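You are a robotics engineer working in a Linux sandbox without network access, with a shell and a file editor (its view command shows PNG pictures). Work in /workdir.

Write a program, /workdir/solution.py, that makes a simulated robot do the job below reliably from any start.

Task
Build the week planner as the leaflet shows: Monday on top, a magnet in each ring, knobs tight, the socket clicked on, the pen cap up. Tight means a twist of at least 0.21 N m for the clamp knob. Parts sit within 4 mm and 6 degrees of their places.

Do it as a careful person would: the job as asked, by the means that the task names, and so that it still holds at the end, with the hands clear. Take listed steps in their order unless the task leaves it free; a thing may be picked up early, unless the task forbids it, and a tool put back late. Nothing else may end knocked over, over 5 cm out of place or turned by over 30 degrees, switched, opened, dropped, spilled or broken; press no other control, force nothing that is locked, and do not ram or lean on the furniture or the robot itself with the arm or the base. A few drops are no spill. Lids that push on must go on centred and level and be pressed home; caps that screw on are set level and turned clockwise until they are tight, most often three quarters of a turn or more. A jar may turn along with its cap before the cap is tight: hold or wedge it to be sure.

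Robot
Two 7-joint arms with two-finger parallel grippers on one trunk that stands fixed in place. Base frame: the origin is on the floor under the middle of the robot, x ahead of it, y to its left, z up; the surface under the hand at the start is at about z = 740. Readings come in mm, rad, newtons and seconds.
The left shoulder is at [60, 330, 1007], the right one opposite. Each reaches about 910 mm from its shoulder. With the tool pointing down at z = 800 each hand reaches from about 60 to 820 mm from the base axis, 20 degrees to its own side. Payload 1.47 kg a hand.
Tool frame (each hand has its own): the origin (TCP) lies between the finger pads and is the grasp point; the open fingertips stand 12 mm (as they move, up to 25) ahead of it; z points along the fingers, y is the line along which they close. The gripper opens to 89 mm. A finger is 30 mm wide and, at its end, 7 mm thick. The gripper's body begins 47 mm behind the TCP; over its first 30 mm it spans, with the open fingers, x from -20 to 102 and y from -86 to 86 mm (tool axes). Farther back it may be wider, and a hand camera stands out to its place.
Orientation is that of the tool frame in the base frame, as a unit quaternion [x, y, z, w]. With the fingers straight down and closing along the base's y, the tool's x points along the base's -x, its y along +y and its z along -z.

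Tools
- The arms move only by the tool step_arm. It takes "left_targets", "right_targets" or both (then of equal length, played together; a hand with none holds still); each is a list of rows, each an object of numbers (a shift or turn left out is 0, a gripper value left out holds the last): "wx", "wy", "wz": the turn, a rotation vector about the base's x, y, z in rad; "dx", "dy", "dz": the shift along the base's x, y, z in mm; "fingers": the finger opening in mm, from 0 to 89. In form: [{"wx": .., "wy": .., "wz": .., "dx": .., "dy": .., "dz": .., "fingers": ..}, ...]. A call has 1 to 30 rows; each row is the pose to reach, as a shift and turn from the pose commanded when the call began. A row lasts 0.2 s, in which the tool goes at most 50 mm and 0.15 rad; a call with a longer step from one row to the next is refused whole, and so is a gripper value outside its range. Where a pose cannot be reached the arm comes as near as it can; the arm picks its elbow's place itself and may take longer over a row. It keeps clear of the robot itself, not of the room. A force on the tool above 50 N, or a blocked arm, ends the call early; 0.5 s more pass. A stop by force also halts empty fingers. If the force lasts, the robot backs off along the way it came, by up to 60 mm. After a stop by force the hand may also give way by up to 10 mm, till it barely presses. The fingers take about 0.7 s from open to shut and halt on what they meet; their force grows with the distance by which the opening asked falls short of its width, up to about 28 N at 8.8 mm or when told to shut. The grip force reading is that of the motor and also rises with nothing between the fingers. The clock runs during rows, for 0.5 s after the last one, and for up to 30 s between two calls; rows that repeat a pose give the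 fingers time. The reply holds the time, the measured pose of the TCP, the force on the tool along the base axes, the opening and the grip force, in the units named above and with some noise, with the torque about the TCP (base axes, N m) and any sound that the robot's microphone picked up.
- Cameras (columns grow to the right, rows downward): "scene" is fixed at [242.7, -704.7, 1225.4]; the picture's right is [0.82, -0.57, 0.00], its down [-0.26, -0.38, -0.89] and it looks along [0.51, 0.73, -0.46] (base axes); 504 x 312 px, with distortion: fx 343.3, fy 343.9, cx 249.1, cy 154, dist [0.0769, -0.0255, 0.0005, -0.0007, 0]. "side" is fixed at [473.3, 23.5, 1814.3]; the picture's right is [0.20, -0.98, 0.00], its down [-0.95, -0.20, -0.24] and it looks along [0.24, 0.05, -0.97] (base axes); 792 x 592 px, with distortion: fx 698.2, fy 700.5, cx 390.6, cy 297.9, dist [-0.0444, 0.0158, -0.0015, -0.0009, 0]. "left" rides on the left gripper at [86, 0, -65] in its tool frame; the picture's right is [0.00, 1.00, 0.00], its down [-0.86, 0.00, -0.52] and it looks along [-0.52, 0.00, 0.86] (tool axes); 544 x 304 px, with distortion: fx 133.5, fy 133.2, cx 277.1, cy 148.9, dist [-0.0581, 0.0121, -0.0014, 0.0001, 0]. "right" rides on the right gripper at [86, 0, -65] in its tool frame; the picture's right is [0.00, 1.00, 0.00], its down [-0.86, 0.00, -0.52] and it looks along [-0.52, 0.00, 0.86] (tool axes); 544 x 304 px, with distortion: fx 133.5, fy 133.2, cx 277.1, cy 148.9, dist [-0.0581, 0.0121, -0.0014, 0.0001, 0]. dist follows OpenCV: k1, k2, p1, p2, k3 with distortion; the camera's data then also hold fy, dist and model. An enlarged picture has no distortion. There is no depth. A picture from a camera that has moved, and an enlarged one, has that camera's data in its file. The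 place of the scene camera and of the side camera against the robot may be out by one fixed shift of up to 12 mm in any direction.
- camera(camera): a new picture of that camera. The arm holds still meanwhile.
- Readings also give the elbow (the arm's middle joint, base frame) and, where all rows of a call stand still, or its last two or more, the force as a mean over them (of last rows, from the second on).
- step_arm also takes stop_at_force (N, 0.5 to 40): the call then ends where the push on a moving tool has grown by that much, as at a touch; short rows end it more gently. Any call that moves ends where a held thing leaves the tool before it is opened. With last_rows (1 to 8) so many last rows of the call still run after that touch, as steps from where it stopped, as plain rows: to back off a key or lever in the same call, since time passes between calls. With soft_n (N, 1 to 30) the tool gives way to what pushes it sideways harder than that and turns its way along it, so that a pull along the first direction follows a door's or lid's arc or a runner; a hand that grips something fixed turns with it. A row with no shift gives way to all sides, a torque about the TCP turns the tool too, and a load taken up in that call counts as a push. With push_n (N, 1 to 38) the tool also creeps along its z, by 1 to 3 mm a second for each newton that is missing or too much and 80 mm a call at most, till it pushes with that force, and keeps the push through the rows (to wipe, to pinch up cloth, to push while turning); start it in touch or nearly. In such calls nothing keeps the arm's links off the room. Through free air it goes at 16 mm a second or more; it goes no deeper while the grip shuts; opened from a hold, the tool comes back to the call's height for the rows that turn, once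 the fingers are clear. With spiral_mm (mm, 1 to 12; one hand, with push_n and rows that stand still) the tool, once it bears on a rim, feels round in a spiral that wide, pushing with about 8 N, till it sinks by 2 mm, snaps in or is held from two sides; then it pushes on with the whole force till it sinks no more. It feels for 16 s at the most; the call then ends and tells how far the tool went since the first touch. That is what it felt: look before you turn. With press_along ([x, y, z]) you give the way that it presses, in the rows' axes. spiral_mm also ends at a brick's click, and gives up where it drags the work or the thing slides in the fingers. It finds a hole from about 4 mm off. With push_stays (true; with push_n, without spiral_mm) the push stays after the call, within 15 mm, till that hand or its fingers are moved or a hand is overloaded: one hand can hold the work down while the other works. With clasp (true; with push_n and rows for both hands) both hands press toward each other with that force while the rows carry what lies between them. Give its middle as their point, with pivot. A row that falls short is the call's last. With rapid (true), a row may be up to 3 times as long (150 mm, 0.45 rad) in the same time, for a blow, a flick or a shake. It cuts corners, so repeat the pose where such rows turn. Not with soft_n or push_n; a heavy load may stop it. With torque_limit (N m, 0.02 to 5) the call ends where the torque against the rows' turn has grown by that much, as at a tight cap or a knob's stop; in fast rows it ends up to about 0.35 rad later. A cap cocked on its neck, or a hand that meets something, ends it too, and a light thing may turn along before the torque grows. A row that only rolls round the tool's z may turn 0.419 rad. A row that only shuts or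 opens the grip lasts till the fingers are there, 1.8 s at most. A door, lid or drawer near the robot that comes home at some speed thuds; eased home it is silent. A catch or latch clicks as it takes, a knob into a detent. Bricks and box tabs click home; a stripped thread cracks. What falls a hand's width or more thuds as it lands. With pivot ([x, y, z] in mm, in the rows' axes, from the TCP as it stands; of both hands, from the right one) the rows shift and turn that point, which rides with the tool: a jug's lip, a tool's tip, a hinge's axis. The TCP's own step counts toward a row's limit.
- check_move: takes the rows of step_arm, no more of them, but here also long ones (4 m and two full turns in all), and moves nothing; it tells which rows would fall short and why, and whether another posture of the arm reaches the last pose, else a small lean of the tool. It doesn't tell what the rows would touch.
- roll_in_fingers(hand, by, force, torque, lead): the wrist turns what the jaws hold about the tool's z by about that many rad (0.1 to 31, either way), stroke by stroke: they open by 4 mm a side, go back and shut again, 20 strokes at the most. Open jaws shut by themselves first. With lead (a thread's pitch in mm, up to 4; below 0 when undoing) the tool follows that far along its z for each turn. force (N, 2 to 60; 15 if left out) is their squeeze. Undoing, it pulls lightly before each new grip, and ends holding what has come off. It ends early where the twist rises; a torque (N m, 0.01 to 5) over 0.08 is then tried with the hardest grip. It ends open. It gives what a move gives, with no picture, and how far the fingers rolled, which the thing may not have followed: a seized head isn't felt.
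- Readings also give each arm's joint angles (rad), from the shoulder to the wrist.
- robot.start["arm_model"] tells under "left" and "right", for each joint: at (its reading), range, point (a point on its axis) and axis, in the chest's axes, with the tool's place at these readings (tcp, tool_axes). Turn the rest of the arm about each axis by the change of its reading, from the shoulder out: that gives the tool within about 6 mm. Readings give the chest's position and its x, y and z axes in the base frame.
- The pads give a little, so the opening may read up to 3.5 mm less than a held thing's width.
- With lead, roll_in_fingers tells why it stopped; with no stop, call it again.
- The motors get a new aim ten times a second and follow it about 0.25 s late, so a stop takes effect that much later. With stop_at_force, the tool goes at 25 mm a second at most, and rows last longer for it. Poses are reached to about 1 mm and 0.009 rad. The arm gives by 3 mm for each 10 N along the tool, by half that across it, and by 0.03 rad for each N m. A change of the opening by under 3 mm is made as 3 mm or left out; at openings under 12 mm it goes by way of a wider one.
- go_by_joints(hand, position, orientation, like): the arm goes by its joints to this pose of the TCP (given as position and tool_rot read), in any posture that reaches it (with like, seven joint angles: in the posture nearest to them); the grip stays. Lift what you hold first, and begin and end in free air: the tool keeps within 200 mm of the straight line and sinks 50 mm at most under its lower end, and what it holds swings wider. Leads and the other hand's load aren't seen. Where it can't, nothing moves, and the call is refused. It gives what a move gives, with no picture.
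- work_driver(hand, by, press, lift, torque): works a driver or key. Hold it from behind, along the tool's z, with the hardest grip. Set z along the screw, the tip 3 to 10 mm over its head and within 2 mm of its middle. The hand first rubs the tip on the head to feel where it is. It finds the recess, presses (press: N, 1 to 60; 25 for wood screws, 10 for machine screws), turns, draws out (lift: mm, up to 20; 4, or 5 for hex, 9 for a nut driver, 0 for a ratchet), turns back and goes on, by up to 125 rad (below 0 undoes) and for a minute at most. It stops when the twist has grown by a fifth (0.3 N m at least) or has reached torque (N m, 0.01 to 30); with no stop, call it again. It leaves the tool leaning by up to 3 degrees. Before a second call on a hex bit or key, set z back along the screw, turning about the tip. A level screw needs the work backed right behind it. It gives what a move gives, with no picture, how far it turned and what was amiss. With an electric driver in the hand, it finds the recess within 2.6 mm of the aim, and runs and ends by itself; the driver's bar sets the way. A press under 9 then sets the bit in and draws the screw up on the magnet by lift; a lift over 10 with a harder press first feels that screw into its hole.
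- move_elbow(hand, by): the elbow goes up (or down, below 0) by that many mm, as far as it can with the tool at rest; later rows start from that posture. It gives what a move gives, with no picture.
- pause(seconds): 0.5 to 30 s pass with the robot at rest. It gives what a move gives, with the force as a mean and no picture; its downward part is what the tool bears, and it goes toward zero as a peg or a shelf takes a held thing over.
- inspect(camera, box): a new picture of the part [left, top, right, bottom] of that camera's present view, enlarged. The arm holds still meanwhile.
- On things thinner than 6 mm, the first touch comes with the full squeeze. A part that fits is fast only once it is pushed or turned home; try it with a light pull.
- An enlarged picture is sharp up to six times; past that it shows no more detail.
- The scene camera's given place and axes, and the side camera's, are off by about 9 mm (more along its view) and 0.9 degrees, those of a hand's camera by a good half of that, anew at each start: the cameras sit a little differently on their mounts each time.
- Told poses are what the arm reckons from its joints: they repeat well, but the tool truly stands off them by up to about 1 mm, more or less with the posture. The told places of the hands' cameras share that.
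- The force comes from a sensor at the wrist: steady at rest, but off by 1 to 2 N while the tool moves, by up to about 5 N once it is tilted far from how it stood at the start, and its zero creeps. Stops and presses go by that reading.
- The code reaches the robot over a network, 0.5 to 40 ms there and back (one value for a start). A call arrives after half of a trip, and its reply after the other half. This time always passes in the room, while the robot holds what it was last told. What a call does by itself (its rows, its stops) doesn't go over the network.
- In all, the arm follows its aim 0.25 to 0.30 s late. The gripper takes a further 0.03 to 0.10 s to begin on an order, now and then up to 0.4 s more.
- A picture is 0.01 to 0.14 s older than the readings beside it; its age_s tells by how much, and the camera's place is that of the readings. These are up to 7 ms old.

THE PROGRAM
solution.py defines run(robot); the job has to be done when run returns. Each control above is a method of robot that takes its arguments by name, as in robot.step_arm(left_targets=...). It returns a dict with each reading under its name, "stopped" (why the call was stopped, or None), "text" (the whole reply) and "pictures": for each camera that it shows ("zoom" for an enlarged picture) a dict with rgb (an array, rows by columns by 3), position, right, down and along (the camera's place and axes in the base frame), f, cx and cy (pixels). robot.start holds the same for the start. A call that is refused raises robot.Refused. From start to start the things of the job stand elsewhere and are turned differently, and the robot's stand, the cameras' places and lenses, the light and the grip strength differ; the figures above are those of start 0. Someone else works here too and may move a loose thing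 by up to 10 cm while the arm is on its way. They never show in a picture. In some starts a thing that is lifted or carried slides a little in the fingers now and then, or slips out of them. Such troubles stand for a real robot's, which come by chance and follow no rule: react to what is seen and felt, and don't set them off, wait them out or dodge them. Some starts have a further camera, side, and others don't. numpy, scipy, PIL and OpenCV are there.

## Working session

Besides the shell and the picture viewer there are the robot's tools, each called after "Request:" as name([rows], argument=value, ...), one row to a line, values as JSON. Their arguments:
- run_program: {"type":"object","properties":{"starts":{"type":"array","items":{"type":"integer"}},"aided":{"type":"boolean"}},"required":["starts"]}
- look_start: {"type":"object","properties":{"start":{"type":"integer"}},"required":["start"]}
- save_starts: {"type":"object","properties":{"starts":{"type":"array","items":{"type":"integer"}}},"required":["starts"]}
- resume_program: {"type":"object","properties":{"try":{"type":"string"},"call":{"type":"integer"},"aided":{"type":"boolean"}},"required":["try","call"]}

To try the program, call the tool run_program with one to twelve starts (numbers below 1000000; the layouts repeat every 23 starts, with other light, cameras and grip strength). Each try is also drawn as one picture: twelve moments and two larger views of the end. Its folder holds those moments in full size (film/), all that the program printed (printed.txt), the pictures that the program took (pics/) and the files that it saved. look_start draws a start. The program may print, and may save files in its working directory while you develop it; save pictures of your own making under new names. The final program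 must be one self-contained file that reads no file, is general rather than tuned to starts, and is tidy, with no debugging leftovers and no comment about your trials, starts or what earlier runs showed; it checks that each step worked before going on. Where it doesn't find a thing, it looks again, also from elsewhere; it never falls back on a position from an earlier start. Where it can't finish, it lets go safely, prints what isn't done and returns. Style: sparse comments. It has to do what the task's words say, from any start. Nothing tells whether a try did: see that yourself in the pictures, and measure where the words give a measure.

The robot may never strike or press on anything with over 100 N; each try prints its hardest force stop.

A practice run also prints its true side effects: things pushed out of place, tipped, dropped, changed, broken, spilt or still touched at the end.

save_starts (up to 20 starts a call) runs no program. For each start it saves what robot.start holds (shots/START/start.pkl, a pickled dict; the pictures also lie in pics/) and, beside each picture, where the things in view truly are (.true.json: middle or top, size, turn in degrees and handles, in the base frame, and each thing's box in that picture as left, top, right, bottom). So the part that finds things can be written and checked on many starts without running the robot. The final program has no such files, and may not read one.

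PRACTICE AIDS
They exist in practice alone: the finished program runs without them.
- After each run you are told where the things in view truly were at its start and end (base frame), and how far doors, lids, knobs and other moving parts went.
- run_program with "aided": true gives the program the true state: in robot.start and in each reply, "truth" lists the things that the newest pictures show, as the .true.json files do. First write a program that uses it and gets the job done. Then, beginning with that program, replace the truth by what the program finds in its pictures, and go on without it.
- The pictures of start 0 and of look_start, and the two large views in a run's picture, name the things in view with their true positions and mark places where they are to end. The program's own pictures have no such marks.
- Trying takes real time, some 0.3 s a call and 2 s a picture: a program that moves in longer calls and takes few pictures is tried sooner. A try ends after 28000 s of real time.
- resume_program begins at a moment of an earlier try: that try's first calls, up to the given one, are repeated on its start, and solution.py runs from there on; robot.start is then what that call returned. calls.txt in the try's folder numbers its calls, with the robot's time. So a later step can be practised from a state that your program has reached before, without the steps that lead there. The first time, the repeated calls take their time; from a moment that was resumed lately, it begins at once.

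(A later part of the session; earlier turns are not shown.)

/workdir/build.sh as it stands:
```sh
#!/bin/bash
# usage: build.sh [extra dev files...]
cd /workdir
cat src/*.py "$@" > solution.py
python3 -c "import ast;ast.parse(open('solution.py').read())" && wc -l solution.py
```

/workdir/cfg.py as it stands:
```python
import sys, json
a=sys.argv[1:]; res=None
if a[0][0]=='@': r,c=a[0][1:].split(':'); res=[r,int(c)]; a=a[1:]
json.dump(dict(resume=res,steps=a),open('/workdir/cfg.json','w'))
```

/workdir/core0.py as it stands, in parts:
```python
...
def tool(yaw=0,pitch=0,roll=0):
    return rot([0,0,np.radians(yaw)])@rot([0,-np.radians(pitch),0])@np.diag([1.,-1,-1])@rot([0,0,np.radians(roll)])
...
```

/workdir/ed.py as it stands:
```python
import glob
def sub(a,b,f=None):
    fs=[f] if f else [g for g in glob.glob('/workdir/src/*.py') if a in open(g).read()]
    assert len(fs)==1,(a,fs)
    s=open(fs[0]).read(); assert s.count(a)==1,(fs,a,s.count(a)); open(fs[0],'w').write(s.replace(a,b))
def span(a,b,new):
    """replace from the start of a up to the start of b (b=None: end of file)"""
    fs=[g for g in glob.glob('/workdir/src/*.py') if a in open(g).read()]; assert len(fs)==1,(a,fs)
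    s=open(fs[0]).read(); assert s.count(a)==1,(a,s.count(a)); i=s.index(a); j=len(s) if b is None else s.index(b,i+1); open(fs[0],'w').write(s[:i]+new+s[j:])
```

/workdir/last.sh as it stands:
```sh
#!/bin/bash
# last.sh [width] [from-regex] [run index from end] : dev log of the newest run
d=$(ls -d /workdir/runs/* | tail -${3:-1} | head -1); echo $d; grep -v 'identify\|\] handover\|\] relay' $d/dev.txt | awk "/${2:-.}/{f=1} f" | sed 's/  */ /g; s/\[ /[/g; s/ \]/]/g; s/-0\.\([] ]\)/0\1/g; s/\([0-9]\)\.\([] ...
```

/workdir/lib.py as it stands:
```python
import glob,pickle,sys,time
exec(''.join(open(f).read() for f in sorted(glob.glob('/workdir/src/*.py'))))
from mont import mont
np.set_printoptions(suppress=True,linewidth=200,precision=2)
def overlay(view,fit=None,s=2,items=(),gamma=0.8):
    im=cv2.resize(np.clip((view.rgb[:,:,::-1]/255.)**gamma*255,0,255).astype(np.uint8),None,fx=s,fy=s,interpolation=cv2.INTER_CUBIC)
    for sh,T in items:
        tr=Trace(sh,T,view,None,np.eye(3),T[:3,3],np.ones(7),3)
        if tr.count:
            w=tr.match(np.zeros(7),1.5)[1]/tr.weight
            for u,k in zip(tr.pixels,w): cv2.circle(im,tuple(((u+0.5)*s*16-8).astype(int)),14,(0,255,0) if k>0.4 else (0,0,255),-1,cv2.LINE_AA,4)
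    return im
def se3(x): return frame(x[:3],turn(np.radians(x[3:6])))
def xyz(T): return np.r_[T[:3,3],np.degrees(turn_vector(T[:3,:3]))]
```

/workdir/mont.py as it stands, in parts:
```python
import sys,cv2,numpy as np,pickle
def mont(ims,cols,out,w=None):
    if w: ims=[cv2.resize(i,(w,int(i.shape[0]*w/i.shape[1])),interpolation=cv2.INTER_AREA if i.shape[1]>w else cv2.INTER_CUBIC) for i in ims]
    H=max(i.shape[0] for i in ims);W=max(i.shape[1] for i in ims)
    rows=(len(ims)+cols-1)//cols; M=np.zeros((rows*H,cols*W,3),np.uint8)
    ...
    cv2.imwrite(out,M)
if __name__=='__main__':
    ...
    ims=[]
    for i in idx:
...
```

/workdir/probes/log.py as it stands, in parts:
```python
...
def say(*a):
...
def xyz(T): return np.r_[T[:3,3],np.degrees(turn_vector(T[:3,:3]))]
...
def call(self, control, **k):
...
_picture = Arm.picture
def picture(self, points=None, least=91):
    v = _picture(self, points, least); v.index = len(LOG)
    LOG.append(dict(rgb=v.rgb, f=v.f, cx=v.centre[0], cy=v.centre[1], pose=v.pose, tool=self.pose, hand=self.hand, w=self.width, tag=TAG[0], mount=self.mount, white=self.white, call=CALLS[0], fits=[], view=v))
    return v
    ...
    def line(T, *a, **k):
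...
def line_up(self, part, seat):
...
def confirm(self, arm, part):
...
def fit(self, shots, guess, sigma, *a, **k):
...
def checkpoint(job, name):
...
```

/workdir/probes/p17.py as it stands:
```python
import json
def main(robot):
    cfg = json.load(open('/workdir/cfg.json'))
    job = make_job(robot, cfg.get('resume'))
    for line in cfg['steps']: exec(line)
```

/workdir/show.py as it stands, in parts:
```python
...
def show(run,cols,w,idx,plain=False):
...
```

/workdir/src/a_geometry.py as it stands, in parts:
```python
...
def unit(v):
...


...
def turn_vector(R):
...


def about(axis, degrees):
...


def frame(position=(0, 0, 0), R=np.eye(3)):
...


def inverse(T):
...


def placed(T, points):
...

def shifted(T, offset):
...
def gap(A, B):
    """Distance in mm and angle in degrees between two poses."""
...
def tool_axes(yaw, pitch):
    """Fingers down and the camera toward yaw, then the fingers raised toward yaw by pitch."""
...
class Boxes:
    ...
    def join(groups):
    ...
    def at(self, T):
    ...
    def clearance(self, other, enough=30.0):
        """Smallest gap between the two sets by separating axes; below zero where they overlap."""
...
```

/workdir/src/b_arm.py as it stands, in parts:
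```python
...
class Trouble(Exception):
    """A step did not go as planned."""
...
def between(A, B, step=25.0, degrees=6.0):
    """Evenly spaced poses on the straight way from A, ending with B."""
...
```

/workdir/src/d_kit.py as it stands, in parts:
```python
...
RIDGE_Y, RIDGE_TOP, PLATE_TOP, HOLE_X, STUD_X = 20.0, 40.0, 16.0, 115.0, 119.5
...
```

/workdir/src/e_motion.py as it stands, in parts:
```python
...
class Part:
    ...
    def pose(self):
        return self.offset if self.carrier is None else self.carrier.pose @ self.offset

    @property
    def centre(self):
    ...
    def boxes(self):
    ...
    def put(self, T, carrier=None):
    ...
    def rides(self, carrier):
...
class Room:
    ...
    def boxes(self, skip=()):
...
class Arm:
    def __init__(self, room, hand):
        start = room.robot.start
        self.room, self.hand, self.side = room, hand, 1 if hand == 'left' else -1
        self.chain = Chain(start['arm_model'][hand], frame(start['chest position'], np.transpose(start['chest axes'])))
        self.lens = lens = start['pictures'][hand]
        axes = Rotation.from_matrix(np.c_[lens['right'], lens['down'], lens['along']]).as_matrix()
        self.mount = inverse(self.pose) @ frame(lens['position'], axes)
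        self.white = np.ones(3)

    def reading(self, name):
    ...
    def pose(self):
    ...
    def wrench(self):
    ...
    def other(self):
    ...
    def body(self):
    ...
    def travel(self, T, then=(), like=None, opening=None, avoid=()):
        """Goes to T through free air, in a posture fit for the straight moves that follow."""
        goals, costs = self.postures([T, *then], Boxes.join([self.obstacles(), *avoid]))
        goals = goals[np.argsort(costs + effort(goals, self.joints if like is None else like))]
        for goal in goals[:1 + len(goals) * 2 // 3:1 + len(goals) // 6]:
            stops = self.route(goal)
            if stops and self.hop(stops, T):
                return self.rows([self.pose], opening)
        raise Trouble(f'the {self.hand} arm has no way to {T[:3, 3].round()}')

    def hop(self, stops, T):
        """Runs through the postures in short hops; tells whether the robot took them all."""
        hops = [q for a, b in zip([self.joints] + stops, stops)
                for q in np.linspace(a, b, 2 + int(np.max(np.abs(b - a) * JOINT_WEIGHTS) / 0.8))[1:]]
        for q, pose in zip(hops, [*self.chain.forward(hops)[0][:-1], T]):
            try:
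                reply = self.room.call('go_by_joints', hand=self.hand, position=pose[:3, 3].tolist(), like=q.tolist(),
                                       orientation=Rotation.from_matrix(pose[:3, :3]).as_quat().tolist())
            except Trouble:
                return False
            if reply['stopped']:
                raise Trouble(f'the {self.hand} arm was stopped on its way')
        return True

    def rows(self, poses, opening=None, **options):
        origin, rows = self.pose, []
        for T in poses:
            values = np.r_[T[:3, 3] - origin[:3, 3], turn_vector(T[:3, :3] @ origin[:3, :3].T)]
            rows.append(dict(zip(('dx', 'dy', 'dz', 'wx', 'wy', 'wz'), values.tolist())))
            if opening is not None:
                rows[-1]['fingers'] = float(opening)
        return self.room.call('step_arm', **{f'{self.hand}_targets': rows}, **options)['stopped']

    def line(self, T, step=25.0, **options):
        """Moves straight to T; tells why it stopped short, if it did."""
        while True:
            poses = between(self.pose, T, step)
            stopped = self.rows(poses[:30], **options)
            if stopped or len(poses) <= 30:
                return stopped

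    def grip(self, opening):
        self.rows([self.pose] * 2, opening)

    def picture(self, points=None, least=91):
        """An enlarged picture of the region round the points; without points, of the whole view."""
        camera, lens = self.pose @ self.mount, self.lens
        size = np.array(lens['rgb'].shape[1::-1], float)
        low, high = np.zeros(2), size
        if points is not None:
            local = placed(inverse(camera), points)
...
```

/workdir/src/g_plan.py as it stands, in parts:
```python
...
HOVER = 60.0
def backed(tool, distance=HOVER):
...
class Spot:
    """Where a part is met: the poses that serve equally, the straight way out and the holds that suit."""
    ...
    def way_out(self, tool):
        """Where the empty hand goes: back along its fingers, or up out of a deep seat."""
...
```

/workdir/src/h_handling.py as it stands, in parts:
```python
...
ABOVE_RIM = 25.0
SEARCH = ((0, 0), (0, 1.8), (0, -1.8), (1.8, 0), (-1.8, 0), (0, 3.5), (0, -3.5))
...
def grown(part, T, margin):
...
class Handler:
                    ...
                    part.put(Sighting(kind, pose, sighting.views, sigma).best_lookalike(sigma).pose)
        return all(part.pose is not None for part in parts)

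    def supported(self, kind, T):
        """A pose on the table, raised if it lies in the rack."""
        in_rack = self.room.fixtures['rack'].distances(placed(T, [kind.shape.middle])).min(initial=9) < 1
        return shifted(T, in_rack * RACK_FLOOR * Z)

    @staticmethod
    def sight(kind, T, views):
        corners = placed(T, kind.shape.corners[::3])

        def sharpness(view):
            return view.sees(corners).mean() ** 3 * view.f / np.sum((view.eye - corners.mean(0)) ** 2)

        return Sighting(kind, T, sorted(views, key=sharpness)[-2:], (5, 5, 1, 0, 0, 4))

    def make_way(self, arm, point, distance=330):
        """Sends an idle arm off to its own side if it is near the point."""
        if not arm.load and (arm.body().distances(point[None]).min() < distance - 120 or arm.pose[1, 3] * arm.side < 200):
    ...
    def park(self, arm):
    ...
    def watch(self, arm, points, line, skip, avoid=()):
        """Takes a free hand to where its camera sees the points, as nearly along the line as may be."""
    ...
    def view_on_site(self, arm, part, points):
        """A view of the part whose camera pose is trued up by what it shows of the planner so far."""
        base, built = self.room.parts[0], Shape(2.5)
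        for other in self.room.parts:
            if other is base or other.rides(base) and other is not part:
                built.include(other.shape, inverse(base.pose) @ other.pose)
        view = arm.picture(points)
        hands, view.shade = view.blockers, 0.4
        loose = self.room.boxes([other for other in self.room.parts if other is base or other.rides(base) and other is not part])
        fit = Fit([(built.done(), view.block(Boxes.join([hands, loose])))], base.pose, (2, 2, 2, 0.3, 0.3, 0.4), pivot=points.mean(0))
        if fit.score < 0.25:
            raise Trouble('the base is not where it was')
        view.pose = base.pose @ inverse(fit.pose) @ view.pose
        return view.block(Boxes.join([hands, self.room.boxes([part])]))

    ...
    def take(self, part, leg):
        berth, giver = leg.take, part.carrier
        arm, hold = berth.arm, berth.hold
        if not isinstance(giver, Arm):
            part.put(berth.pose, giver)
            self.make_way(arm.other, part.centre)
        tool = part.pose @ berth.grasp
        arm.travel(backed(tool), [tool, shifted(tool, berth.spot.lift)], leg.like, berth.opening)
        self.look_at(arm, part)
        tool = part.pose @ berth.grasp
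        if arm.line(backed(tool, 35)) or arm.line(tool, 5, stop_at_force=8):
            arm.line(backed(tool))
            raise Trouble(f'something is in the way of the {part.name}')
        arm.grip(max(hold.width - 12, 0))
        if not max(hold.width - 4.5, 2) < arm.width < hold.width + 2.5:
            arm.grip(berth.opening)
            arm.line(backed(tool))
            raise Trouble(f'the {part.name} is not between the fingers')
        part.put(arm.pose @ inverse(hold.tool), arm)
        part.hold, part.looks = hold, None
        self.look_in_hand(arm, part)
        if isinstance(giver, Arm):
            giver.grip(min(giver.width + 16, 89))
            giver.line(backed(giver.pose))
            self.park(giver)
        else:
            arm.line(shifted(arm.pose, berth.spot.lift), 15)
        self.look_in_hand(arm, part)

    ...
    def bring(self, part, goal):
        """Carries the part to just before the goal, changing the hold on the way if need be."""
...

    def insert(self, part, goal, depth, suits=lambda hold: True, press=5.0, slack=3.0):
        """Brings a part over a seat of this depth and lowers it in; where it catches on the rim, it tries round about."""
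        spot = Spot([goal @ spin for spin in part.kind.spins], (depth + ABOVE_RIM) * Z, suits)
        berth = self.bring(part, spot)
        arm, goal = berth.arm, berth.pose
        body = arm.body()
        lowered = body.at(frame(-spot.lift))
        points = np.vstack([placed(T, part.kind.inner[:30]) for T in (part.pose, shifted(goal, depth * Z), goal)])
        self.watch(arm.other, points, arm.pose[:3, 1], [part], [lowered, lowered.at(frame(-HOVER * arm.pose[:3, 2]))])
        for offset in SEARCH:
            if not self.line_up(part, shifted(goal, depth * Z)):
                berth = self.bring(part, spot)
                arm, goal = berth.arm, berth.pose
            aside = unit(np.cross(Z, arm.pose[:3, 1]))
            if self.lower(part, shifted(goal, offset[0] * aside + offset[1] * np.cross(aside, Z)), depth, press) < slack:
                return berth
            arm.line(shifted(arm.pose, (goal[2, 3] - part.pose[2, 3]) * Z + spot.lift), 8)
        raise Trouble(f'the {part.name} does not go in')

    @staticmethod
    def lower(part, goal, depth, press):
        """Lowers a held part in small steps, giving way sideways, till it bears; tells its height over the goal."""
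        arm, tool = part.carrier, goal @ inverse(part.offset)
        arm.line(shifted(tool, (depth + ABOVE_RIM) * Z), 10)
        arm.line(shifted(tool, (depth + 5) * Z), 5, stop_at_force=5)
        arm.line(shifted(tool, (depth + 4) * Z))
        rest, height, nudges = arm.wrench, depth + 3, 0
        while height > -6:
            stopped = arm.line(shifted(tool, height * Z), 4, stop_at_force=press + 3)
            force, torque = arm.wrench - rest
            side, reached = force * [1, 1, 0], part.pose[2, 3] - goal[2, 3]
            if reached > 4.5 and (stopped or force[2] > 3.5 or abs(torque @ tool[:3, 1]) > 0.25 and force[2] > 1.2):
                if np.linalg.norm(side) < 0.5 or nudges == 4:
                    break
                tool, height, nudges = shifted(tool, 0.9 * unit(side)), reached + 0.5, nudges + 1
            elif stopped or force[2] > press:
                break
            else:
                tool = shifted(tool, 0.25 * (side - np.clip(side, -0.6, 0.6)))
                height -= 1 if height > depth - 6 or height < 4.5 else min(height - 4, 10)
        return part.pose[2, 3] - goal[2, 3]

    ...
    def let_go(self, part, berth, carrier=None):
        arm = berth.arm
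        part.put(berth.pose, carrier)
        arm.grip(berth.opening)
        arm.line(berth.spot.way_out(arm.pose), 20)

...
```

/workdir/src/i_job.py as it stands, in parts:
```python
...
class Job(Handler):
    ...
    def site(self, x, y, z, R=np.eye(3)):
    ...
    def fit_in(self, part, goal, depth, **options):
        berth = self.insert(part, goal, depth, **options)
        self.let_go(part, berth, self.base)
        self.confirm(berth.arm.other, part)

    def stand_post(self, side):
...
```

```bash
cd /workdir && ./last.sh 150 'CHECKPOINT posts' | grep  ' see \| site ' | awk '{print}' | sed -n '1,60p' | cut -c1-120; python3 show.py -1 2 640 20 22 31 34
```

```text
[241] see orange [16] q 0.85 n 139 mm 0.30 d [1.09 0.19 -0.32] [-0.01 0 -0.23]
[245] see orange [17] q 0.74 n 92 mm 0.30 d [0.06 0.02 0.02] [0.08 -0.01 -0.04]
[247] see orange [18] q 0.70 n 94 mm 0.30 d [-0.05 0.03 -0.03] [0.06 0 -0.09]
[247] see orange [18] q 0.77 n 94 mm 0.30 d [-0.05 0.74 -0.25] [1.54 0.01 -0.11]
[247] see orange [18] q 0.65 n 99 mm 0.30 d [0 0.15 0.16] [0.34 0 0]
[253] see orange [19] q 0.77 n 92 mm 0.30 d [0.05 0 0.03] [0.01 -0.01 -0.01]
[253] see orange [19] q 0.83 n 93 mm 0.30 d [0.05 0.5 1.36] [0.52 -0.01 0]
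[253] see orange [19] q 0.69 n 97 mm 0.30 d [0.03 -0.2 0.42] [-0.49 -0.01 0]
[258] site 20 q 0.78 n 442 d [-0.18 -0.85 0.44] [0.12 0 0.01] eye [407 -48 937]
[258] see orange [20] q 0.78 n 230 mm 0.00 d [0.38 0.53 2.81] [-0.11 -0.02 0.14]
[296] site 21 q 0.80 n 425 d [0.71 -0.21 0.2] [0.19 -0.3 0.33] eye [407 -48 937]
[296] see orange [21] q 0.86 n 204 mm 0.08 d [0.59 0 -0.5] [-0.05 -1.17 -0.14]
[306] see pink [22] q 0.90 n 145 mm 0.30 d [0.76 -1.5 0.12] [0.01 0 -0.06]
[310] see pink [23] q 0.89 n 106 mm 0.30 d [0.15 -0.11 0.02] [0.11 0 0.11]
[312] see pink [24] q 0.83 n 106 mm 0.30 d [-0.01 -0.06 0.03] [0.04 0 -0.03]
[312] see pink [24] q 0.85 n 105 mm 0.30 d [-0.06 -1.49 0.66] [2.06 -0.07 -0.07]
[317] see pink [25] q 0.81 n 106 mm 0.30 d [-0.03 -0.04 0.02] [0 0 -0.04]
[317] see pink [25] q 0.81 n 104 mm 0.30 d [-0.04 -0.24 0.24] [0.38 0.01 -0.04]
[321] site 26 q 0.80 n 562 d [-0.18 -0.01 0.71] [-0.01 -0.21 -0.15] eye [399 37 950]
[321] see pink [26] q 0.78 n 191 mm 0.00 d [0.54 0.47 -0.09] [0.21 -0.09 0.11]
[356] site 27 q 0.84 n 451 d [0.3 -0.28 0.58] [-0.02 -0.23 0.19] eye [399 37 950]
[356] see pink [27] q 0.75 n 173 mm 0.00 d [0.32 0 -0.66] [0.14 -1.02 0.2]
[363] see blue [28] q 0.89 n 139 mm 0.30 d [0.54 0.05 -0.14] [0.01 0 -0.06]
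[367] see blue [29] q 0.83 n 102 mm 0.30 d [-0.33 0.25 -0.14] [0.06 0.03 0]
[369] see blue [30] q 0.77 n 100 mm 0.30 d [0.01 0.01 -0.05] [0 0 -0.07]
[369] see blue [30] q 0.77 n 103 mm 0.30 d [0.02 -0.01 -0.74] [-0.32 -0.03 -0.07]
[369] see blue [30] q 0.62 n 108 mm 0.30 d [0.01 -0.13 -0.15] [-0.28 -0.03 -0.01]
[374] see blue [31] q 0.69 n 91 mm 0.30 d [-0.11 -0.01 -0.03] [-0.01 0.02 -0.03]
[374] see blue [31] q 0.71 n 91 mm 0.30 d [-0.11 0.01 -0.45] [0.2 0.02 -0.03]
[374] see blue [31] q 0.61 n 98 mm 0.30 d [-0.01 0.1 -0.17] [0.21 0 -0.01]
[378] site 32 q 0.80 n 293 d [-0.01 -0.4 0.47] [0.13 -0.11 -0.2] eye [404 37 964]
[378] see blue [32] q 0.88 n 155 mm 0.50 d [0.4 -0.62 -1.36] [0.3 -0.05 0.23]
[378] see blue [32] q 0.88 n 155 mm 0.00 d [0.1 -0.01 0.01] [0 0.01 0.01]
[378] see blue [32] q 0.88 n 155 mm 0.00 d [0.1 -0.01 0.01] [0 0.01 0.01]
[378] see blue [32] q 0.88 n 155 mm 0.50 d [0.1 -0.01 0.01] [0 0.01 0.01]
[385] see blue [33] q 0.79 n 93 mm 0.30 d [0.28 -0.34 0.19] [-0.05 -0.02 -0.29]
[417] site 34 q 0.74 n 518 d [1.69 0.21 0.9] [0.03 -0.25 -0.13] eye [490 -519 1094]
[417] see blue [34] q 0.00 n 1 mm 0.30 d [0 0 0] [0 0 0]
[440] see blue [41] q 0.94 n 131 mm 0.30 d [0.26 0 0.03] [0 0 0.1]
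[444] see blue [42] q 0.88 n 98 mm 0.30 d [0.23 0.02 -0.02] [0.02 -0.02 -0.02]
[446] see blue [43] q 0.85 n 97 mm 0.30 d [0.02 0 -0.01] [0.01 0 -0.03]
[446] see blue [43] q 0.85 n 97 mm 0.30 d [0.01 0.16 -0.14] [0.37 0 -0.02]
[451] see blue [44] q 0.56 n 109 mm 0.30 d [0.05 0 -0.02] [0 -0.01 -0.13]
[451] see blue [44] q 0.61 n 109 mm 0.30 d [0.03 1.01 -0.85] [0.49 0 -0.13]
[455] site 45 q 0.27 n 296 d [-0.19 -3.2 4.13] [-0.16 -0.04 0.04] eye [404 37 963]
[455] see blue [45] q 0.84 n 151 mm 0.00 d [0.49 4.01 -5.02] [0.99 -0.07 0.28]
[489] site 46 q 0.31 n 572 d [0.49 -3.45 4.22] [-0.02 -0.04 -0.28] eye [405 37 963]
[489] see blue [46] q 0.01 n 204 mm 1.00 d [-1.41 0 -3.4] [0.05 -0.25 -0.04]
```

View /workdir/tmp/m.png

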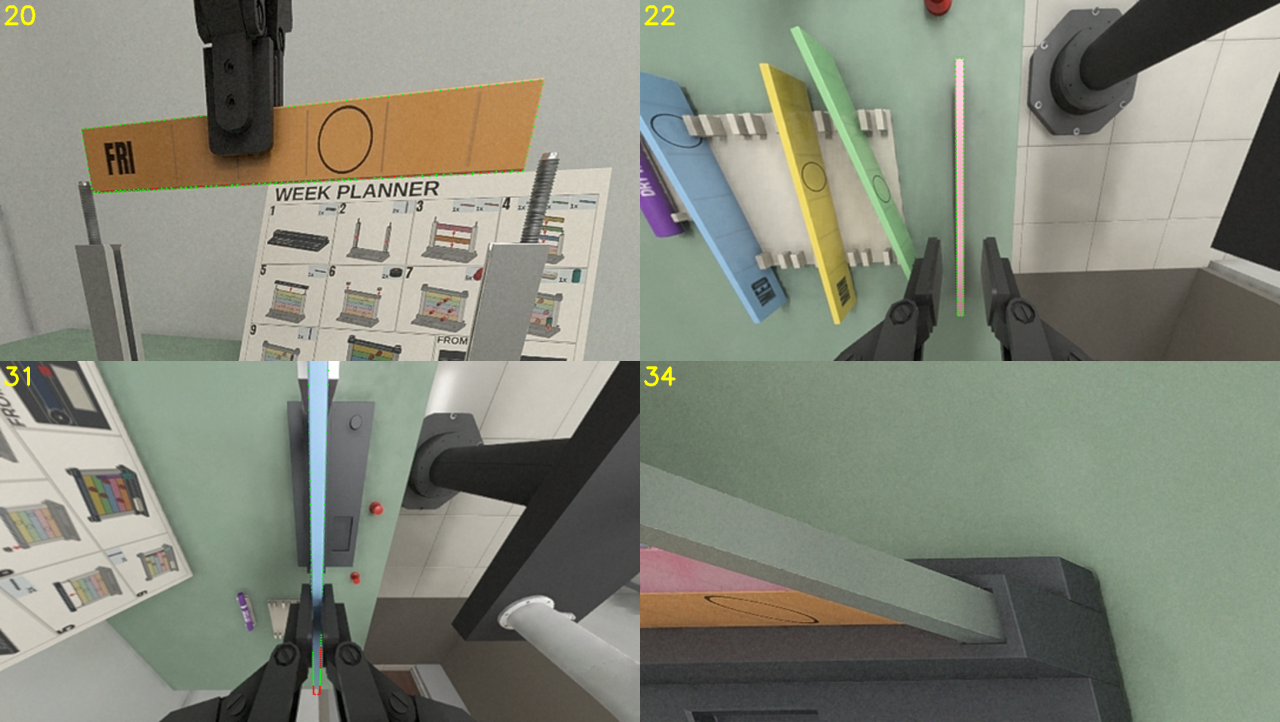

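```bash
cd /workdir && cat > /tmp/e.py <<'E'
from ed import *
span('''    def insert(self''','''    @staticmethod
    def lower''','''    def insert(self, part, goal, depth, suits=lambda hold: True, press=5.0, slack=3.0):
        """Brings a part over a seat of this depth and lowers it in; where it catches on the rim, it tries round about."""
        spot, offsets = Spot([goal @ spin for spin in part.kind.spins], (depth + ABOVE_RIM) * Z, suits), list(SEARCH)
        for _ in range(3):
            berth = self.bring(part, spot)
            arm, goal, rim = berth.arm, berth.pose, shifted(berth.pose, depth * Z)
            lowered = arm.body().at(frame(-spot.lift))
            points = np.vstack([placed(T, part.kind.inner[:30]) for T in (part.pose, rim, goal)])
            self.watch(arm.other, points, arm.pose[:3, 1], [part], [lowered, lowered.at(frame(-HOVER * arm.pose[:3, 2]))])
            aside = unit(np.cross(Z, arm.pose[:3, 1]))
            while offsets and self.line_up(part, rim):
                across, along = offsets.pop(0)
                if self.lower(part, shifted(goal, across * aside + along * np.cross(aside, Z)), depth, press) < slack:
                    return berth
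                arm.line(shifted(arm.pose, (goal[2, 3] - part.pose[2, 3]) * Z + spot.lift), 8)
            if not offsets:
                break
        raise Trouble(f'the {part.name} does not go in')

''')
sub("if fit.score < 0.25:","if fit.score < 0.48:")
sub('''        return self.offset if self.carrier is None else self.carrier.pose @ self.offset
''','''        if self.carrier is None:
            return self.offset
        return None if self.carrier.pose is None else self.carrier.pose @ self.offset
''')
sub('''    @staticmethod
    def here(part):
        return Spot([part.pose @ spin for spin in part.kind.spins], loose=True)
''','''    def here(self, part):
        """The spot where a part lies, with a lift that takes it out of any seat."""
        others = self.room.boxes([other for other in self.room.parts if other is part or other.rides(part)])
        lift = next((z for z in range(45, 200, 15) if part.boxes.at(frame(z * Z)).clearance(others) > 1), 45)
        return Spot([part.pose @ spin for spin in part.kind.spins], (lift + 10 * (lift > 45)) * Z, loose=True)
''')
sub('''        berth = self.insert(part, goal, depth, **options)
        self.let_go(part, berth, self.base)
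        self.confirm(berth.arm.other, part)
''','''        if any(gap(part.pose, goal @ spin) < (2.5, 0) and gap(part.pose, goal @ spin)[1] < 3 for spin in part.kind.spins):
            return part.put(part.pose, self.base)
        berth = self.insert(part, goal, depth, **options)
        self.let_go(part, berth, self.base)
        self.confirm(berth.arm.other, part)
''')
E
python3 /tmp/e.py; cat >> probes/p17.py <<'E'
def knob_test(job, side):
    knob = min((k for k in job.knobs if k.carrier is None), key=lambda k: k.centre[0])
    goal = job.site(side * STUD_X, RIDGE_Y, 213)
    berth = job.insert(knob, goal, 14, suits=lambda hold: hold.tool[2, 2] < -0.999, slack=20)
    checkpoint(job, 'knob on')
    job.park(berth.arm.other)
    arm = berth.arm
    for i in range(3):
        r = job.room.call('roll_in_fingers', hand=arm.hand, by=12, torque=0.3, lead=1.25)
        say(xyz(inverse(goal) @ arm.pose), arm.wrench.ravel(), arm.width, arm.joints)
    arm.line(backed(arm.pose)); arm.picture(grown(knob, goal, 30))
E
python3 cfg.py @022_start0:356 "for l in range(2,5): job.attempt(job.slide_strip, l)" "checkpoint(job,'strip')" "job.attempt(job.lay_rail); checkpoint(job,'rail')" "knob_test(job, 1)"; ./build.sh probes/log.py probes/p17.py
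```

```text
1862 solution.py
```

Request:
resume_program(try="022_start0", call=356, aided=true)

```text
start 0: the program ran to its end; ended at 505 s after 74 calls; force stops 0; side effects: planner post on the floor; planner wed is still touched; picture: runs/023_start0/film.png
truly, at the start (base frame, mm): planner base middle [698.0, 77.0, 760.0], turned -81.0 degrees; grooved post middle [729.0, -130.0, 751.0], turned -76.0 degrees; grooved post middle [659.0, -221.0, 751.0], turned -94.0 degrees; head rail middle [656.0, -276.0, 750.0], turned -3.0 degrees; day strip middle [716.0, 355.0, 759.0], turned -90.0 degrees; pin magnet middle [548.0, 205.0, 751.0], turned -91.0 degrees; day strip middle [537.0, 368.0, 755.0], turned -92.0 degrees; pin magnet middle [584.0, 122.0, 751.0], turned -78.0 degrees; day strip middle [758.0, 366.0, 759.0], turned -84.0 degrees; pin magnet middle [530.0, 45.0, 751.0], turned -82.0 degrees; day strip middle [609.0, 347.0, 759.0], turned -74.0 degrees; pin magnet middle [587.0, 61.0, 751.0], turned -53.0 degrees; day strip middle [665.0, 370.0, 759.0], turned -90.0 degrees; pin magnet middle [557.0, -29.0, 751.0], turned -122.0 degrees; planner pen middle [825.0, 320.0, 751.0], turned -180.0 degrees; mini eraser middle [911.0, -341.0, 753.0], turned -33.0 degrees
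truly, at the end (base frame, mm): planner base middle [610.0, 30.0, 760.0], turned -85.0 degrees; grooved post middle [346.0, -1.0, 11.0], turned 59.0 degrees; grooved post middle [776.0, 162.0, 751.0], turned -86.0 degrees; head rail middle [656.0, -276.0, 750.0], turned -3.0 degrees; day strip middle [640.0, 34.0, 795.0], turned -90.0 degrees; pin magnet middle [548.0, 205.0, 751.0], turned -91.0 degrees; day strip middle [639.0, 36.0, 825.0], turned -90.0 degrees; pin magnet middle [522.0, -419.0, 752.0], turned -17.0 degrees; day strip middle [631.0, 32.0, 975.0], turned 95.0 degrees; pin magnet middle [530.0, 45.0, 751.0], turned -82.0 degrees; day strip middle [609.0, 347.0, 759.0], turned -74.0 degrees; pin magnet middle [543.0, -160.0, 752.0], turned -112.0 degrees; day strip middle [665.0, 370.0, 759.0], turned -90.0 degrees; pin magnet middle [702.0, -340.0, 752.0], turned -128.0 degrees; planner pen middle [825.0, 320.0, 751.0], turned -180.0 degrees; mini eraser middle [911.0, -341.0, 753.0], turned -33.0 degrees
crash
```

```bash
cd /workdir && ./last.sh 330 | grep -v ' see \| site \| held ' | head -70
```

```text
/workdir/runs/023_start0
[356] TAKE Wednesday strip left c5.2 h[-15 0 40] o14 [759 351 784] z[0 0 -1] x[-0.1 1 0] -> [640 51 880] z[0 0 -1] x[0 -1 0]
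[379] TROUBLE the base is not where it was
[405] found 7 12 1.0 base [611 30 761]
[405] TAKE Wednesday strip left c3.1 h[-4 0 40] o26 [618 520 779] z[0.26 0 -0.97] x[1 0 0.3] -> [630 36 881] z[0.02 -0.26 -0.97] x[0.1 -1 0.3]
[430] TROUBLE the base is not where it was
[430] CRASH self.site(0, RIDGE_Y, height), POST_FOOT + POST_BODY - height) | File "solution.py", line 1684, in fit_in | berth = self.insert(part, goal, depth, **options) | File "solution.py", line 1554, in insert | while offsets and self.line_up(part, rim): | File "solution.py", line 1784, in line_up | r = _line_up(self, part, s
```

```bash
cd /workdir && head -3 runs/022_start0/calls.txt | cut -c1-200; wc -l runs/022_start0/calls.txt; sed -n '243,246p' runs/022_start0/calls.txt | cut -c1-120; head -3 runs/023_start0/calls.txt | cut -c1-200
```

```text
1 3.1 s go_by_joints
2 5.7 s go_by_joints
3 6.4 s step_arm
489 runs/022_start0/calls.txt
243 288.2 s step_arm
244 289.6 s step_arm
245 289.6 s inspect
246 290.8 s step_arm
1 3.1 s go_by_joints
2 5.7 s go_by_joints
3 6.4 s step_arm
```

```bash
cd /workdir && ls runs/023_start0/film; sed -n '355,358p' runs/022_start0/calls.txt; sed -n '355,358p' runs/023_start0/calls.txt; ./last.sh 150 | head -16; python3 - <<'E'
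from lib import *
import glob
fs=sorted(glob.glob('/workdir/runs/023_start0/film/*.png'))
mont([cv2.imread(f) for f in fs[:6]],3,'/workdir/tmp/m.png',480)
E
```

```text
00_128s.png
01_143s.png
02_170s.png
03_191s.png
04_213s.png
05_250s.png
06_277s.png
07_326s.png
08_362s.png
09_402s.png
10_472s.png
11_505s.png
355 412.5 s step_arm
356 412.5 s inspect
357 415.5 s go_by_joints
358 418.1 s go_by_joints
355 405.3 s step_arm
356 405.3 s inspect
357 408.8 s go_by_joints
358 411.4 s go_by_joints
/workdir/runs/023_start0
[356] TAKE Wednesday strip left c5.2 h[-15 0 40] o14 [759 351 784] z[0 0 -1] x[-0.1 1 0] -> [640 51 880] z[0 0 -1] x[0 -1 0]
[363] see blue [0] q 0.89 n 139 mm 0.30 d [0.25 -0.28 0.03] [0 0 -0.16]
[367] see blue [1] q 0.85 n 100 mm 0.30 d [-0.24 -0.07 0.05] [0.02 0.02 -0.14]
[369] see blue [2] q 0.78 n 102 mm 0.30 d [0 -0.02 -0.01] [-0.03 0 0.04]
[369] see blue [2] q 0.77 n 102 mm 0.30 d [0 -0.03 -0.53] [-0.39 -0.04 0.03]
[369] see blue [2] q 0.64 n 105 mm 0.30 d [0.02 -0.24 0.07] [-0.55 -0.06 0]
[369] held 6.1 true[0.2 -0.2 0.3] y-84 t0
[375] see blue [3] q 0.69 n 95 mm 0.30 d [-0.02 0 -0.02] [0.02 0.01 0.08]
[375] see blue [3] q 0.67 n 96 mm 0.30 d [-0.02 0.31 -0.11] [0.75 0.01 0.07]
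[375] see blue [3] q 0.59 n 98 mm 0.30 d [-0.02 0.13 0.12] [0.29 0 0.01]
[379] site 4 q 0.10 n 580 d [2.16 -0.33 -1.77] [-0.03 -0.06 -0.02] eye [404 38 964]
[379] TROUBLE the base is not where it was
[387] see blue [5] q 0.75 n 96 mm 0.30 d [-0.05 -0.05 -0.04] [0 0.08 -0.09]
[387] see blue [5] q 0.77 n 95 mm 0.30 d [-0.05 -0.1 -2.16] [-0.01 1.26 -0.09]
[387] see blue [5] q 0.66 n 98 mm 0.30 d [-0.27 -0.02 -0.46] [0 0.83 -0.01]
```

View /workdir/tmp/m.png

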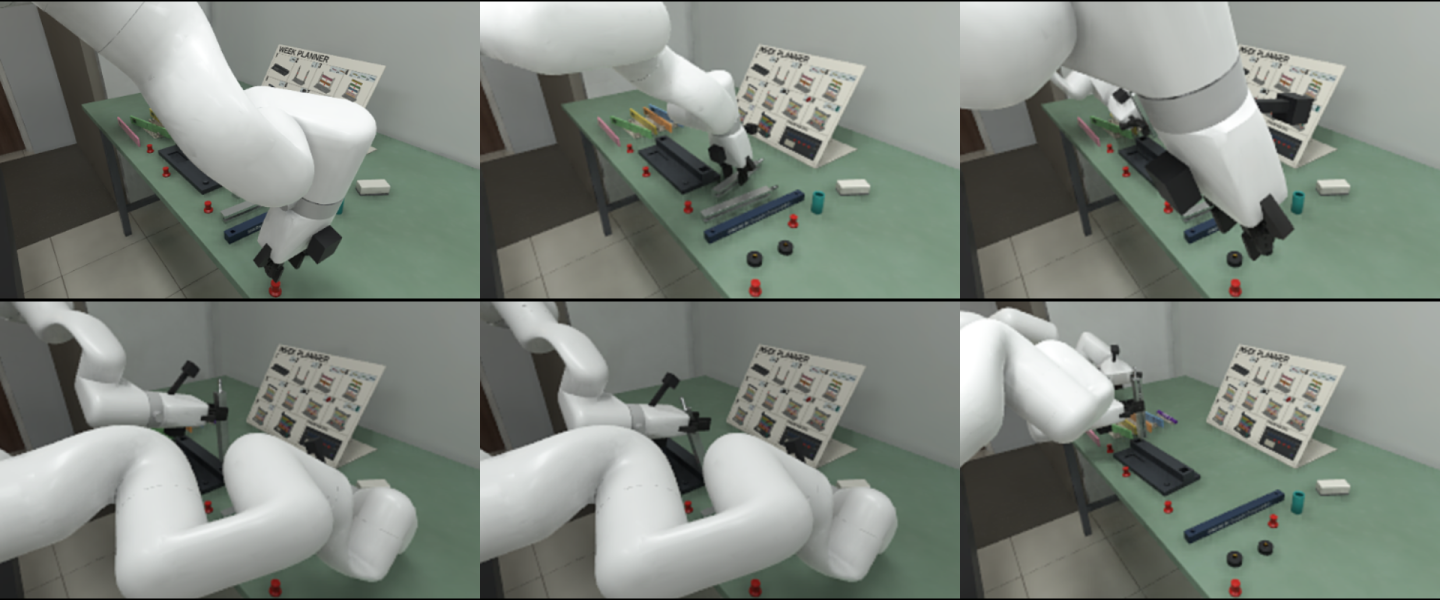

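```bash
cd /workdir
cat >> probes/p17.py <<'E'
def step_test(job):
    arm = job.room.left
    arm.travel(frame((640, 60, 990), tool_axes(-90, 0)))
    arm.rows([arm.pose])
    for mode in ('open', 'integral'):
        arm.travel(frame((640, 60, 990), tool_axes(-90, 0))); C = frame((640, 60, 990), tool_axes(-90, 0)); E = []
        for dz in [0, 0, -10, -10] + [-1] * 12 + [-10] * 5 + [0, 0, 0]:
            C = shifted(C, dz * Z)
            if mode == 'open': job.room.call('step_arm', left_targets=[dict(dz=dz)])
            else: arm.rows([C])
            E.append(np.r_[arm.pose[:3, 3] - C[:3, 3], np.degrees(turn_vector(arm.pose[:3, :3] @ C[:3, :3].T))])
        for e in np.array(E).T: say(mode, ' '.join('%.1f' % v for v in e))
E
python3 cfg.py "job.room.fixtures.pop('rack'); step_test(job)"; ./build.sh probes/log.py probes/p17.py
```

```text
1874 solution.py
```

Request:
run_program(starts=[0], aided=true)

```text
start 0: the program ran to its end; ended at 49 s after 58 calls; force stops 0; side effects: none; picture: runs/024_start0/film.png
truly, at the start (base frame, mm): planner base middle [698.0, 77.0, 760.0], turned -81.0 degrees; grooved post middle [729.0, -130.0, 751.0], turned -76.0 degrees; grooved post middle [659.0, -221.0, 751.0], turned -94.0 degrees; head rail middle [656.0, -276.0, 750.0], turned -3.0 degrees; day strip middle [716.0, 355.0, 759.0], turned -90.0 degrees; pin magnet middle [548.0, 205.0, 751.0], turned -91.0 degrees; day strip middle [537.0, 368.0, 755.0], turned -92.0 degrees; pin magnet middle [584.0, 122.0, 751.0], turned -78.0 degrees; day strip middle [758.0, 366.0, 759.0], turned -84.0 degrees; pin magnet middle [530.0, 45.0, 751.0], turned -82.0 degrees; day strip middle [609.0, 347.0, 759.0], turned -74.0 degrees; pin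 magnet middle [587.0, 61.0, 751.0], turned -53.0 degrees; day strip middle [665.0, 370.0, 759.0], turned -90.0 degrees; pin magnet middle [557.0, -29.0, 751.0], turned -122.0 degrees; planner pen middle [825.0, 320.0, 751.0], turned -180.0 degrees; mini eraser middle [911.0, -341.0, 753.0], turned -33.0 degrees
truly, at the end (base frame, mm): planner base middle [698.0, 77.0, 760.0], turned -81.0 degrees; grooved post middle [729.0, -130.0, 751.0], turned -76.0 degrees; grooved post middle [659.0, -221.0, 751.0], turned -94.0 degrees; head rail middle [656.0, -276.0, 750.0], turned -3.0 degrees; day strip middle [716.0, 355.0, 759.0], turned -90.0 degrees; pin magnet middle [548.0, 205.0, 751.0], turned -91.0 degrees; day strip middle [537.0, 368.0, 755.0], turned -92.0 degrees; pin magnet middle [584.0, 122.0, 751.0], turned -78.0 degrees; day strip middle [758.0, 366.0, 759.0], turned -84.0 degrees; pin magnet middle [530.0, 45.0, 751.0], turned -82.0 degrees; day strip middle [609.0, 347.0, 759.0], turned -74.0 degrees; pin magnet middle [587.0, 61.0, 751.0], turned -53.0 degrees; day strip middle [665.0, 370.0, 759.0], turned -90.0 degrees; pin magnet middle [557.0, -29.0, 751.0], turned -122.0 degrees; planner pen middle [825.0, 320.0, 751.0], turned -180.0 degrees; mini eraser middle [911.0, -341.0, 753.0], turned -33.0 degrees
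```

```bash
cd /workdir && ./last.sh 330
```

```text
/workdir/runs/024_start0
[32] open 0.1 0.1 0.0 0.4 0.1 -0.1 0.0 -0.1 -0.1 -0.1 0.0 -0.1 0.2 0.2 0.1 0.1 0.4 -0.5 -0.5 -0.3 -0.1 -0.2 -0.1 -0.1
[32] open -0.2 -0.2 -0.2 -0.2 -0.3 -0.4 -0.4 -0.1 -0.3 -0.3 -0.3 -0.2 -0.2 -0.2 -0.3 -0.3 -0.4 0.0 -0.1 -0.1 -0.2 -0.2 -0.2 -0.2
[32] open 0.2 0.2 -0.1 0.2 -0.2 -0.3 -0.4 -0.3 -0.3 -0.3 -0.3 0.6 0.0 -0.3 -0.2 0.8 -0.1 0.4 0.1 0.1 0.2 0.3 0.3 0.3
[32] open 0.1 0.1 0.1 0.1 0.1 0.1 0.1 0.1 0.1 0.1 0.1 0.1 0.1 0.1 0.1 0.1 0.1 0.1 0.1 0.1 0.1 0.1 0.1 0.1
[32] open -0.2 -0.2 -0.2 -0.2 -0.2 -0.2 -0.2 -0.2 -0.2 -0.2 -0.2 -0.2 -0.2 -0.2 -0.2 -0.2 -0.2 -0.2 -0.2 -0.2 -0.2 -0.2 -0.2 -0.2
[32] open -0.2 -0.2 -0.2 -0.2 -0.2 -0.2 -0.2 -0.2 -0.2 -0.2 -0.2 -0.2 -0.2 -0.2 -0.2 -0.2 -0.2 -0.2 -0.2 -0.2 -0.2 -0.2 -0.2 -0.2
[58] integral 0.1 0.1 -0.4 0.1 -0.4 0.6 -0.5 0.4 0.4 -0.1 -0.3 -0.5 0.3 0.6 -0.8 0.5 -0.5 0.6 -0.7 0.5 -0.2 -0.1 -0.1 0.4
[58] integral -0.2 -0.2 0.5 0.3 0.4 -0.5 -0.6 0.4 0.3 -0.5 -0.5 0.5 0.2 -0.2 0.2 -0.2 0.0 0.2 0.1 -0.3 0.0 0.3 0.3 -1.1
[58] integral 0.1 0.2 -0.1 0.4 -1.1 0.2 0.5 -0.5 0.6 -0.4 0.1 -0.7 0.6 0.4 0.4 -0.6 0.4 -0.2 -0.7 1.0 -1.3 0.4 0.4 -0.8
[58] integral 0.1 0.1 0.1 0.0 0.2 -0.4 0.3 0.0 0.0 -0.2 0.0 0.3 -0.4 0.3 0.0 -0.2 0.0 0.0 0.1 0.2 -0.3 0.1 0.1 0.1
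[58] integral -0.2 -0.2 0.6 -0.3 0.2 -0.1 0.2 -0.2 -0.3 0.4 -0.3 0.2 -0.1 0.2 -0.3 0.5 -0.3 -0.2 0.1 0.0 0.3 -0.1 -0.1 0.1
[58] integral -0.1 -0.1 -0.0 0.2 0.2 0.1 0.2 -0.4 0.1 0.2 0.2 -0.4 0.2 0.2 -0.3 0.1 0.2 0.2 -0.4 0.2 0.2 -0.5 0.1 0.1
```

```bash
cd /workdir && cat > /tmp/e.py <<'E'
from ed import *
sub('''        self.white = np.ones(3)
''','''        self.white, self.aim = np.ones(3), self.pose
''')
sub("return self.rows([self.pose], opening)","return self.rows([T], opening)")
sub('''            if reply['stopped']:
                raise Trouble(f'the {self.hand} arm was stopped on its way')''','''            self.aim = self.pose if reply['stopped'] else pose
            if reply['stopped']:
                raise Trouble(f'the {self.hand} arm was stopped on its way')''')
span('''    def rows(self''','''    def picture(''','''    def rows(self, poses, opening=None, **options):
        rows = []
        for T in poses:
            values = np.r_[T[:3, 3] - self.aim[:3, 3], turn_vector(T[:3, :3] @ self.aim[:3, :3].T)].round(5)
            rows.append(dict(zip(('dx', 'dy', 'dz', 'wx', 'wy', 'wz'), values.tolist())))
            if opening is not None:
                rows[-1]['fingers'] = float(opening)
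        stopped = self.room.call('step_arm', **{f'{self.hand}_targets': rows}, **options)['stopped']
        self.aim = self.pose if stopped else poses[-1]
        return stopped

    def line(self, T, step=25.0, **options):
        """Moves straight to T; tells why it stopped short, if it did."""
        while True:
            poses = between(self.aim, T, step)
            stopped = self.rows(poses[:30], **options)
            if stopped or len(poses) <= 30:
                return stopped

    def shift(self, offset, step=25.0, **options):
        return self.line(shifted(self.aim, offset), step, **options)

    def grip(self, opening):
        self.rows([self.aim] * 2, opening)

''')
sub("giver.line(backed(giver.pose))","giver.line(backed(giver.aim))")
sub("arm.line(shifted(arm.pose, berth.spot.lift), 15)","arm.shift(berth.spot.lift, 15)")
sub("arm.line(shifted(arm.pose, (goal[2, 3] - part.pose[2, 3]) * Z + spot.lift), 8)","arm.shift((goal[2, 3] - part.pose[2, 3]) * Z + spot.lift, 8)")
sub("arm.line(berth.spot.way_out(arm.pose), 20)","arm.line(berth.spot.way_out(arm.aim), 20)")
sub('''        arm.line(shifted(tool, (depth + 5) * Z), 5, stop_at_force=5)
        arm.line(shifted(tool, (depth + 4) * Z))
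''','''        arm.line(shifted(tool, (depth + 4) * Z), 5, stop_at_force=5)
        arm.shift(0 * Z)
''')
sub("tool = shifted(tool, 0.25 * (side - np.clip(side, -0.6, 0.6)))","tool = shifted(tool, 0.2 * (side - np.clip(side, -0.6, 0.6)))")
sub("0.9 * unit(side)), reached + 0.5, nudges + 1","0.8 * unit(side)), reached - 0.3, nudges + 1")
E
python3 /tmp/e.py; grep -n "line(.*\.pose" src/*.py; sed -i 's/arm.line(backed(arm.pose)); arm.picture/arm.aim = arm.pose; arm.line(backed(arm.pose)); arm.picture/' probes/p17.py
python3 cfg.py "job.start(); job.attempt(job.place_base); checkpoint(job,'base')" "for s in (1,-1): job.attempt(job.stand_post, s)" "for l in range(5): job.attempt(job.slide_strip, l)" "job.attempt(job.lay_rail); checkpoint(job,'rail')" "knob_test(job, 1)"; ./build.sh probes/log.py probes/p17.py
```

```text
src/e_motion.py:247:            shots.append((finger_outline(self.width), self.picture(placed(self.pose, corners))))
1880 solution.py
```

Request:
run_program(starts=[0], aided=true)

```text
start 0: the program ran to its end; ended at 660 s after 585 calls; force stops 0; side effects: none; picture: runs/025_start0/film.png
truly, at the start (base frame, mm): planner base middle [698.0, 77.0, 760.0], turned -81.0 degrees; grooved post middle [729.0, -130.0, 751.0], turned -76.0 degrees; grooved post middle [659.0, -221.0, 751.0], turned -94.0 degrees; head rail middle [656.0, -276.0, 750.0], turned -3.0 degrees; day strip middle [716.0, 355.0, 759.0], turned -90.0 degrees; pin magnet middle [548.0, 205.0, 751.0], turned -91.0 degrees; day strip middle [537.0, 368.0, 755.0], turned -92.0 degrees; pin magnet middle [584.0, 122.0, 751.0], turned -78.0 degrees; day strip middle [758.0, 366.0, 759.0], turned -84.0 degrees; pin magnet middle [530.0, 45.0,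 751.0], turned -82.0 degrees; day strip middle [609.0, 347.0, 759.0], turned -74.0 degrees; pin magnet middle [587.0, 61.0, 751.0], turned -53.0 degrees; day strip middle [665.0, 370.0, 759.0], turned -90.0 degrees; pin magnet middle [557.0, -29.0, 751.0], turned -122.0 degrees; planner pen middle [825.0, 320.0, 751.0], turned -180.0 degrees; mini eraser middle [911.0, -341.0, 753.0], turned -33.0 degrees
truly, at the end (base frame, mm): planner base middle [621.0, 36.0, 760.0], turned -90.0 degrees; grooved post middle [641.0, -79.0, 856.0], turned 90.0 degrees; grooved post middle [641.0, 151.0, 856.0], turned -90.0 degrees; head rail middle [722.0, -314.0, 750.0], turned 8.0 degrees; day strip middle [641.0, 35.0, 795.0], turned -90.0 degrees; pin magnet middle [548.0, 205.0, 751.0], turned -91.0 degrees; day strip middle [641.0, 35.0, 825.0], turned -90.0 degrees; pin magnet middle [522.0, -420.0, 752.0], turned -18.0 degrees; day strip middle [641.0, 36.0, 855.0], turned -90.0 degrees; pin magnet middle [530.0, 45.0, 751.0], turned -82.0 degrees; day strip middle [641.0, 36.0, 885.0], turned -90.0 degrees; pin magnet middle [543.0, -160.0, 752.0], turned -113.0 degrees; day strip middle [641.0, 36.0, 915.0], turned -90.0 degrees; pin magnet middle [703.0, -340.0, 752.0], turned -123.0 degrees; planner pen middle [825.0, 320.0, 751.0], turned -180.0 degrees; mini eraser middle [911.0, -341.0, 753.0], turned -33.0 degrees
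crash
```

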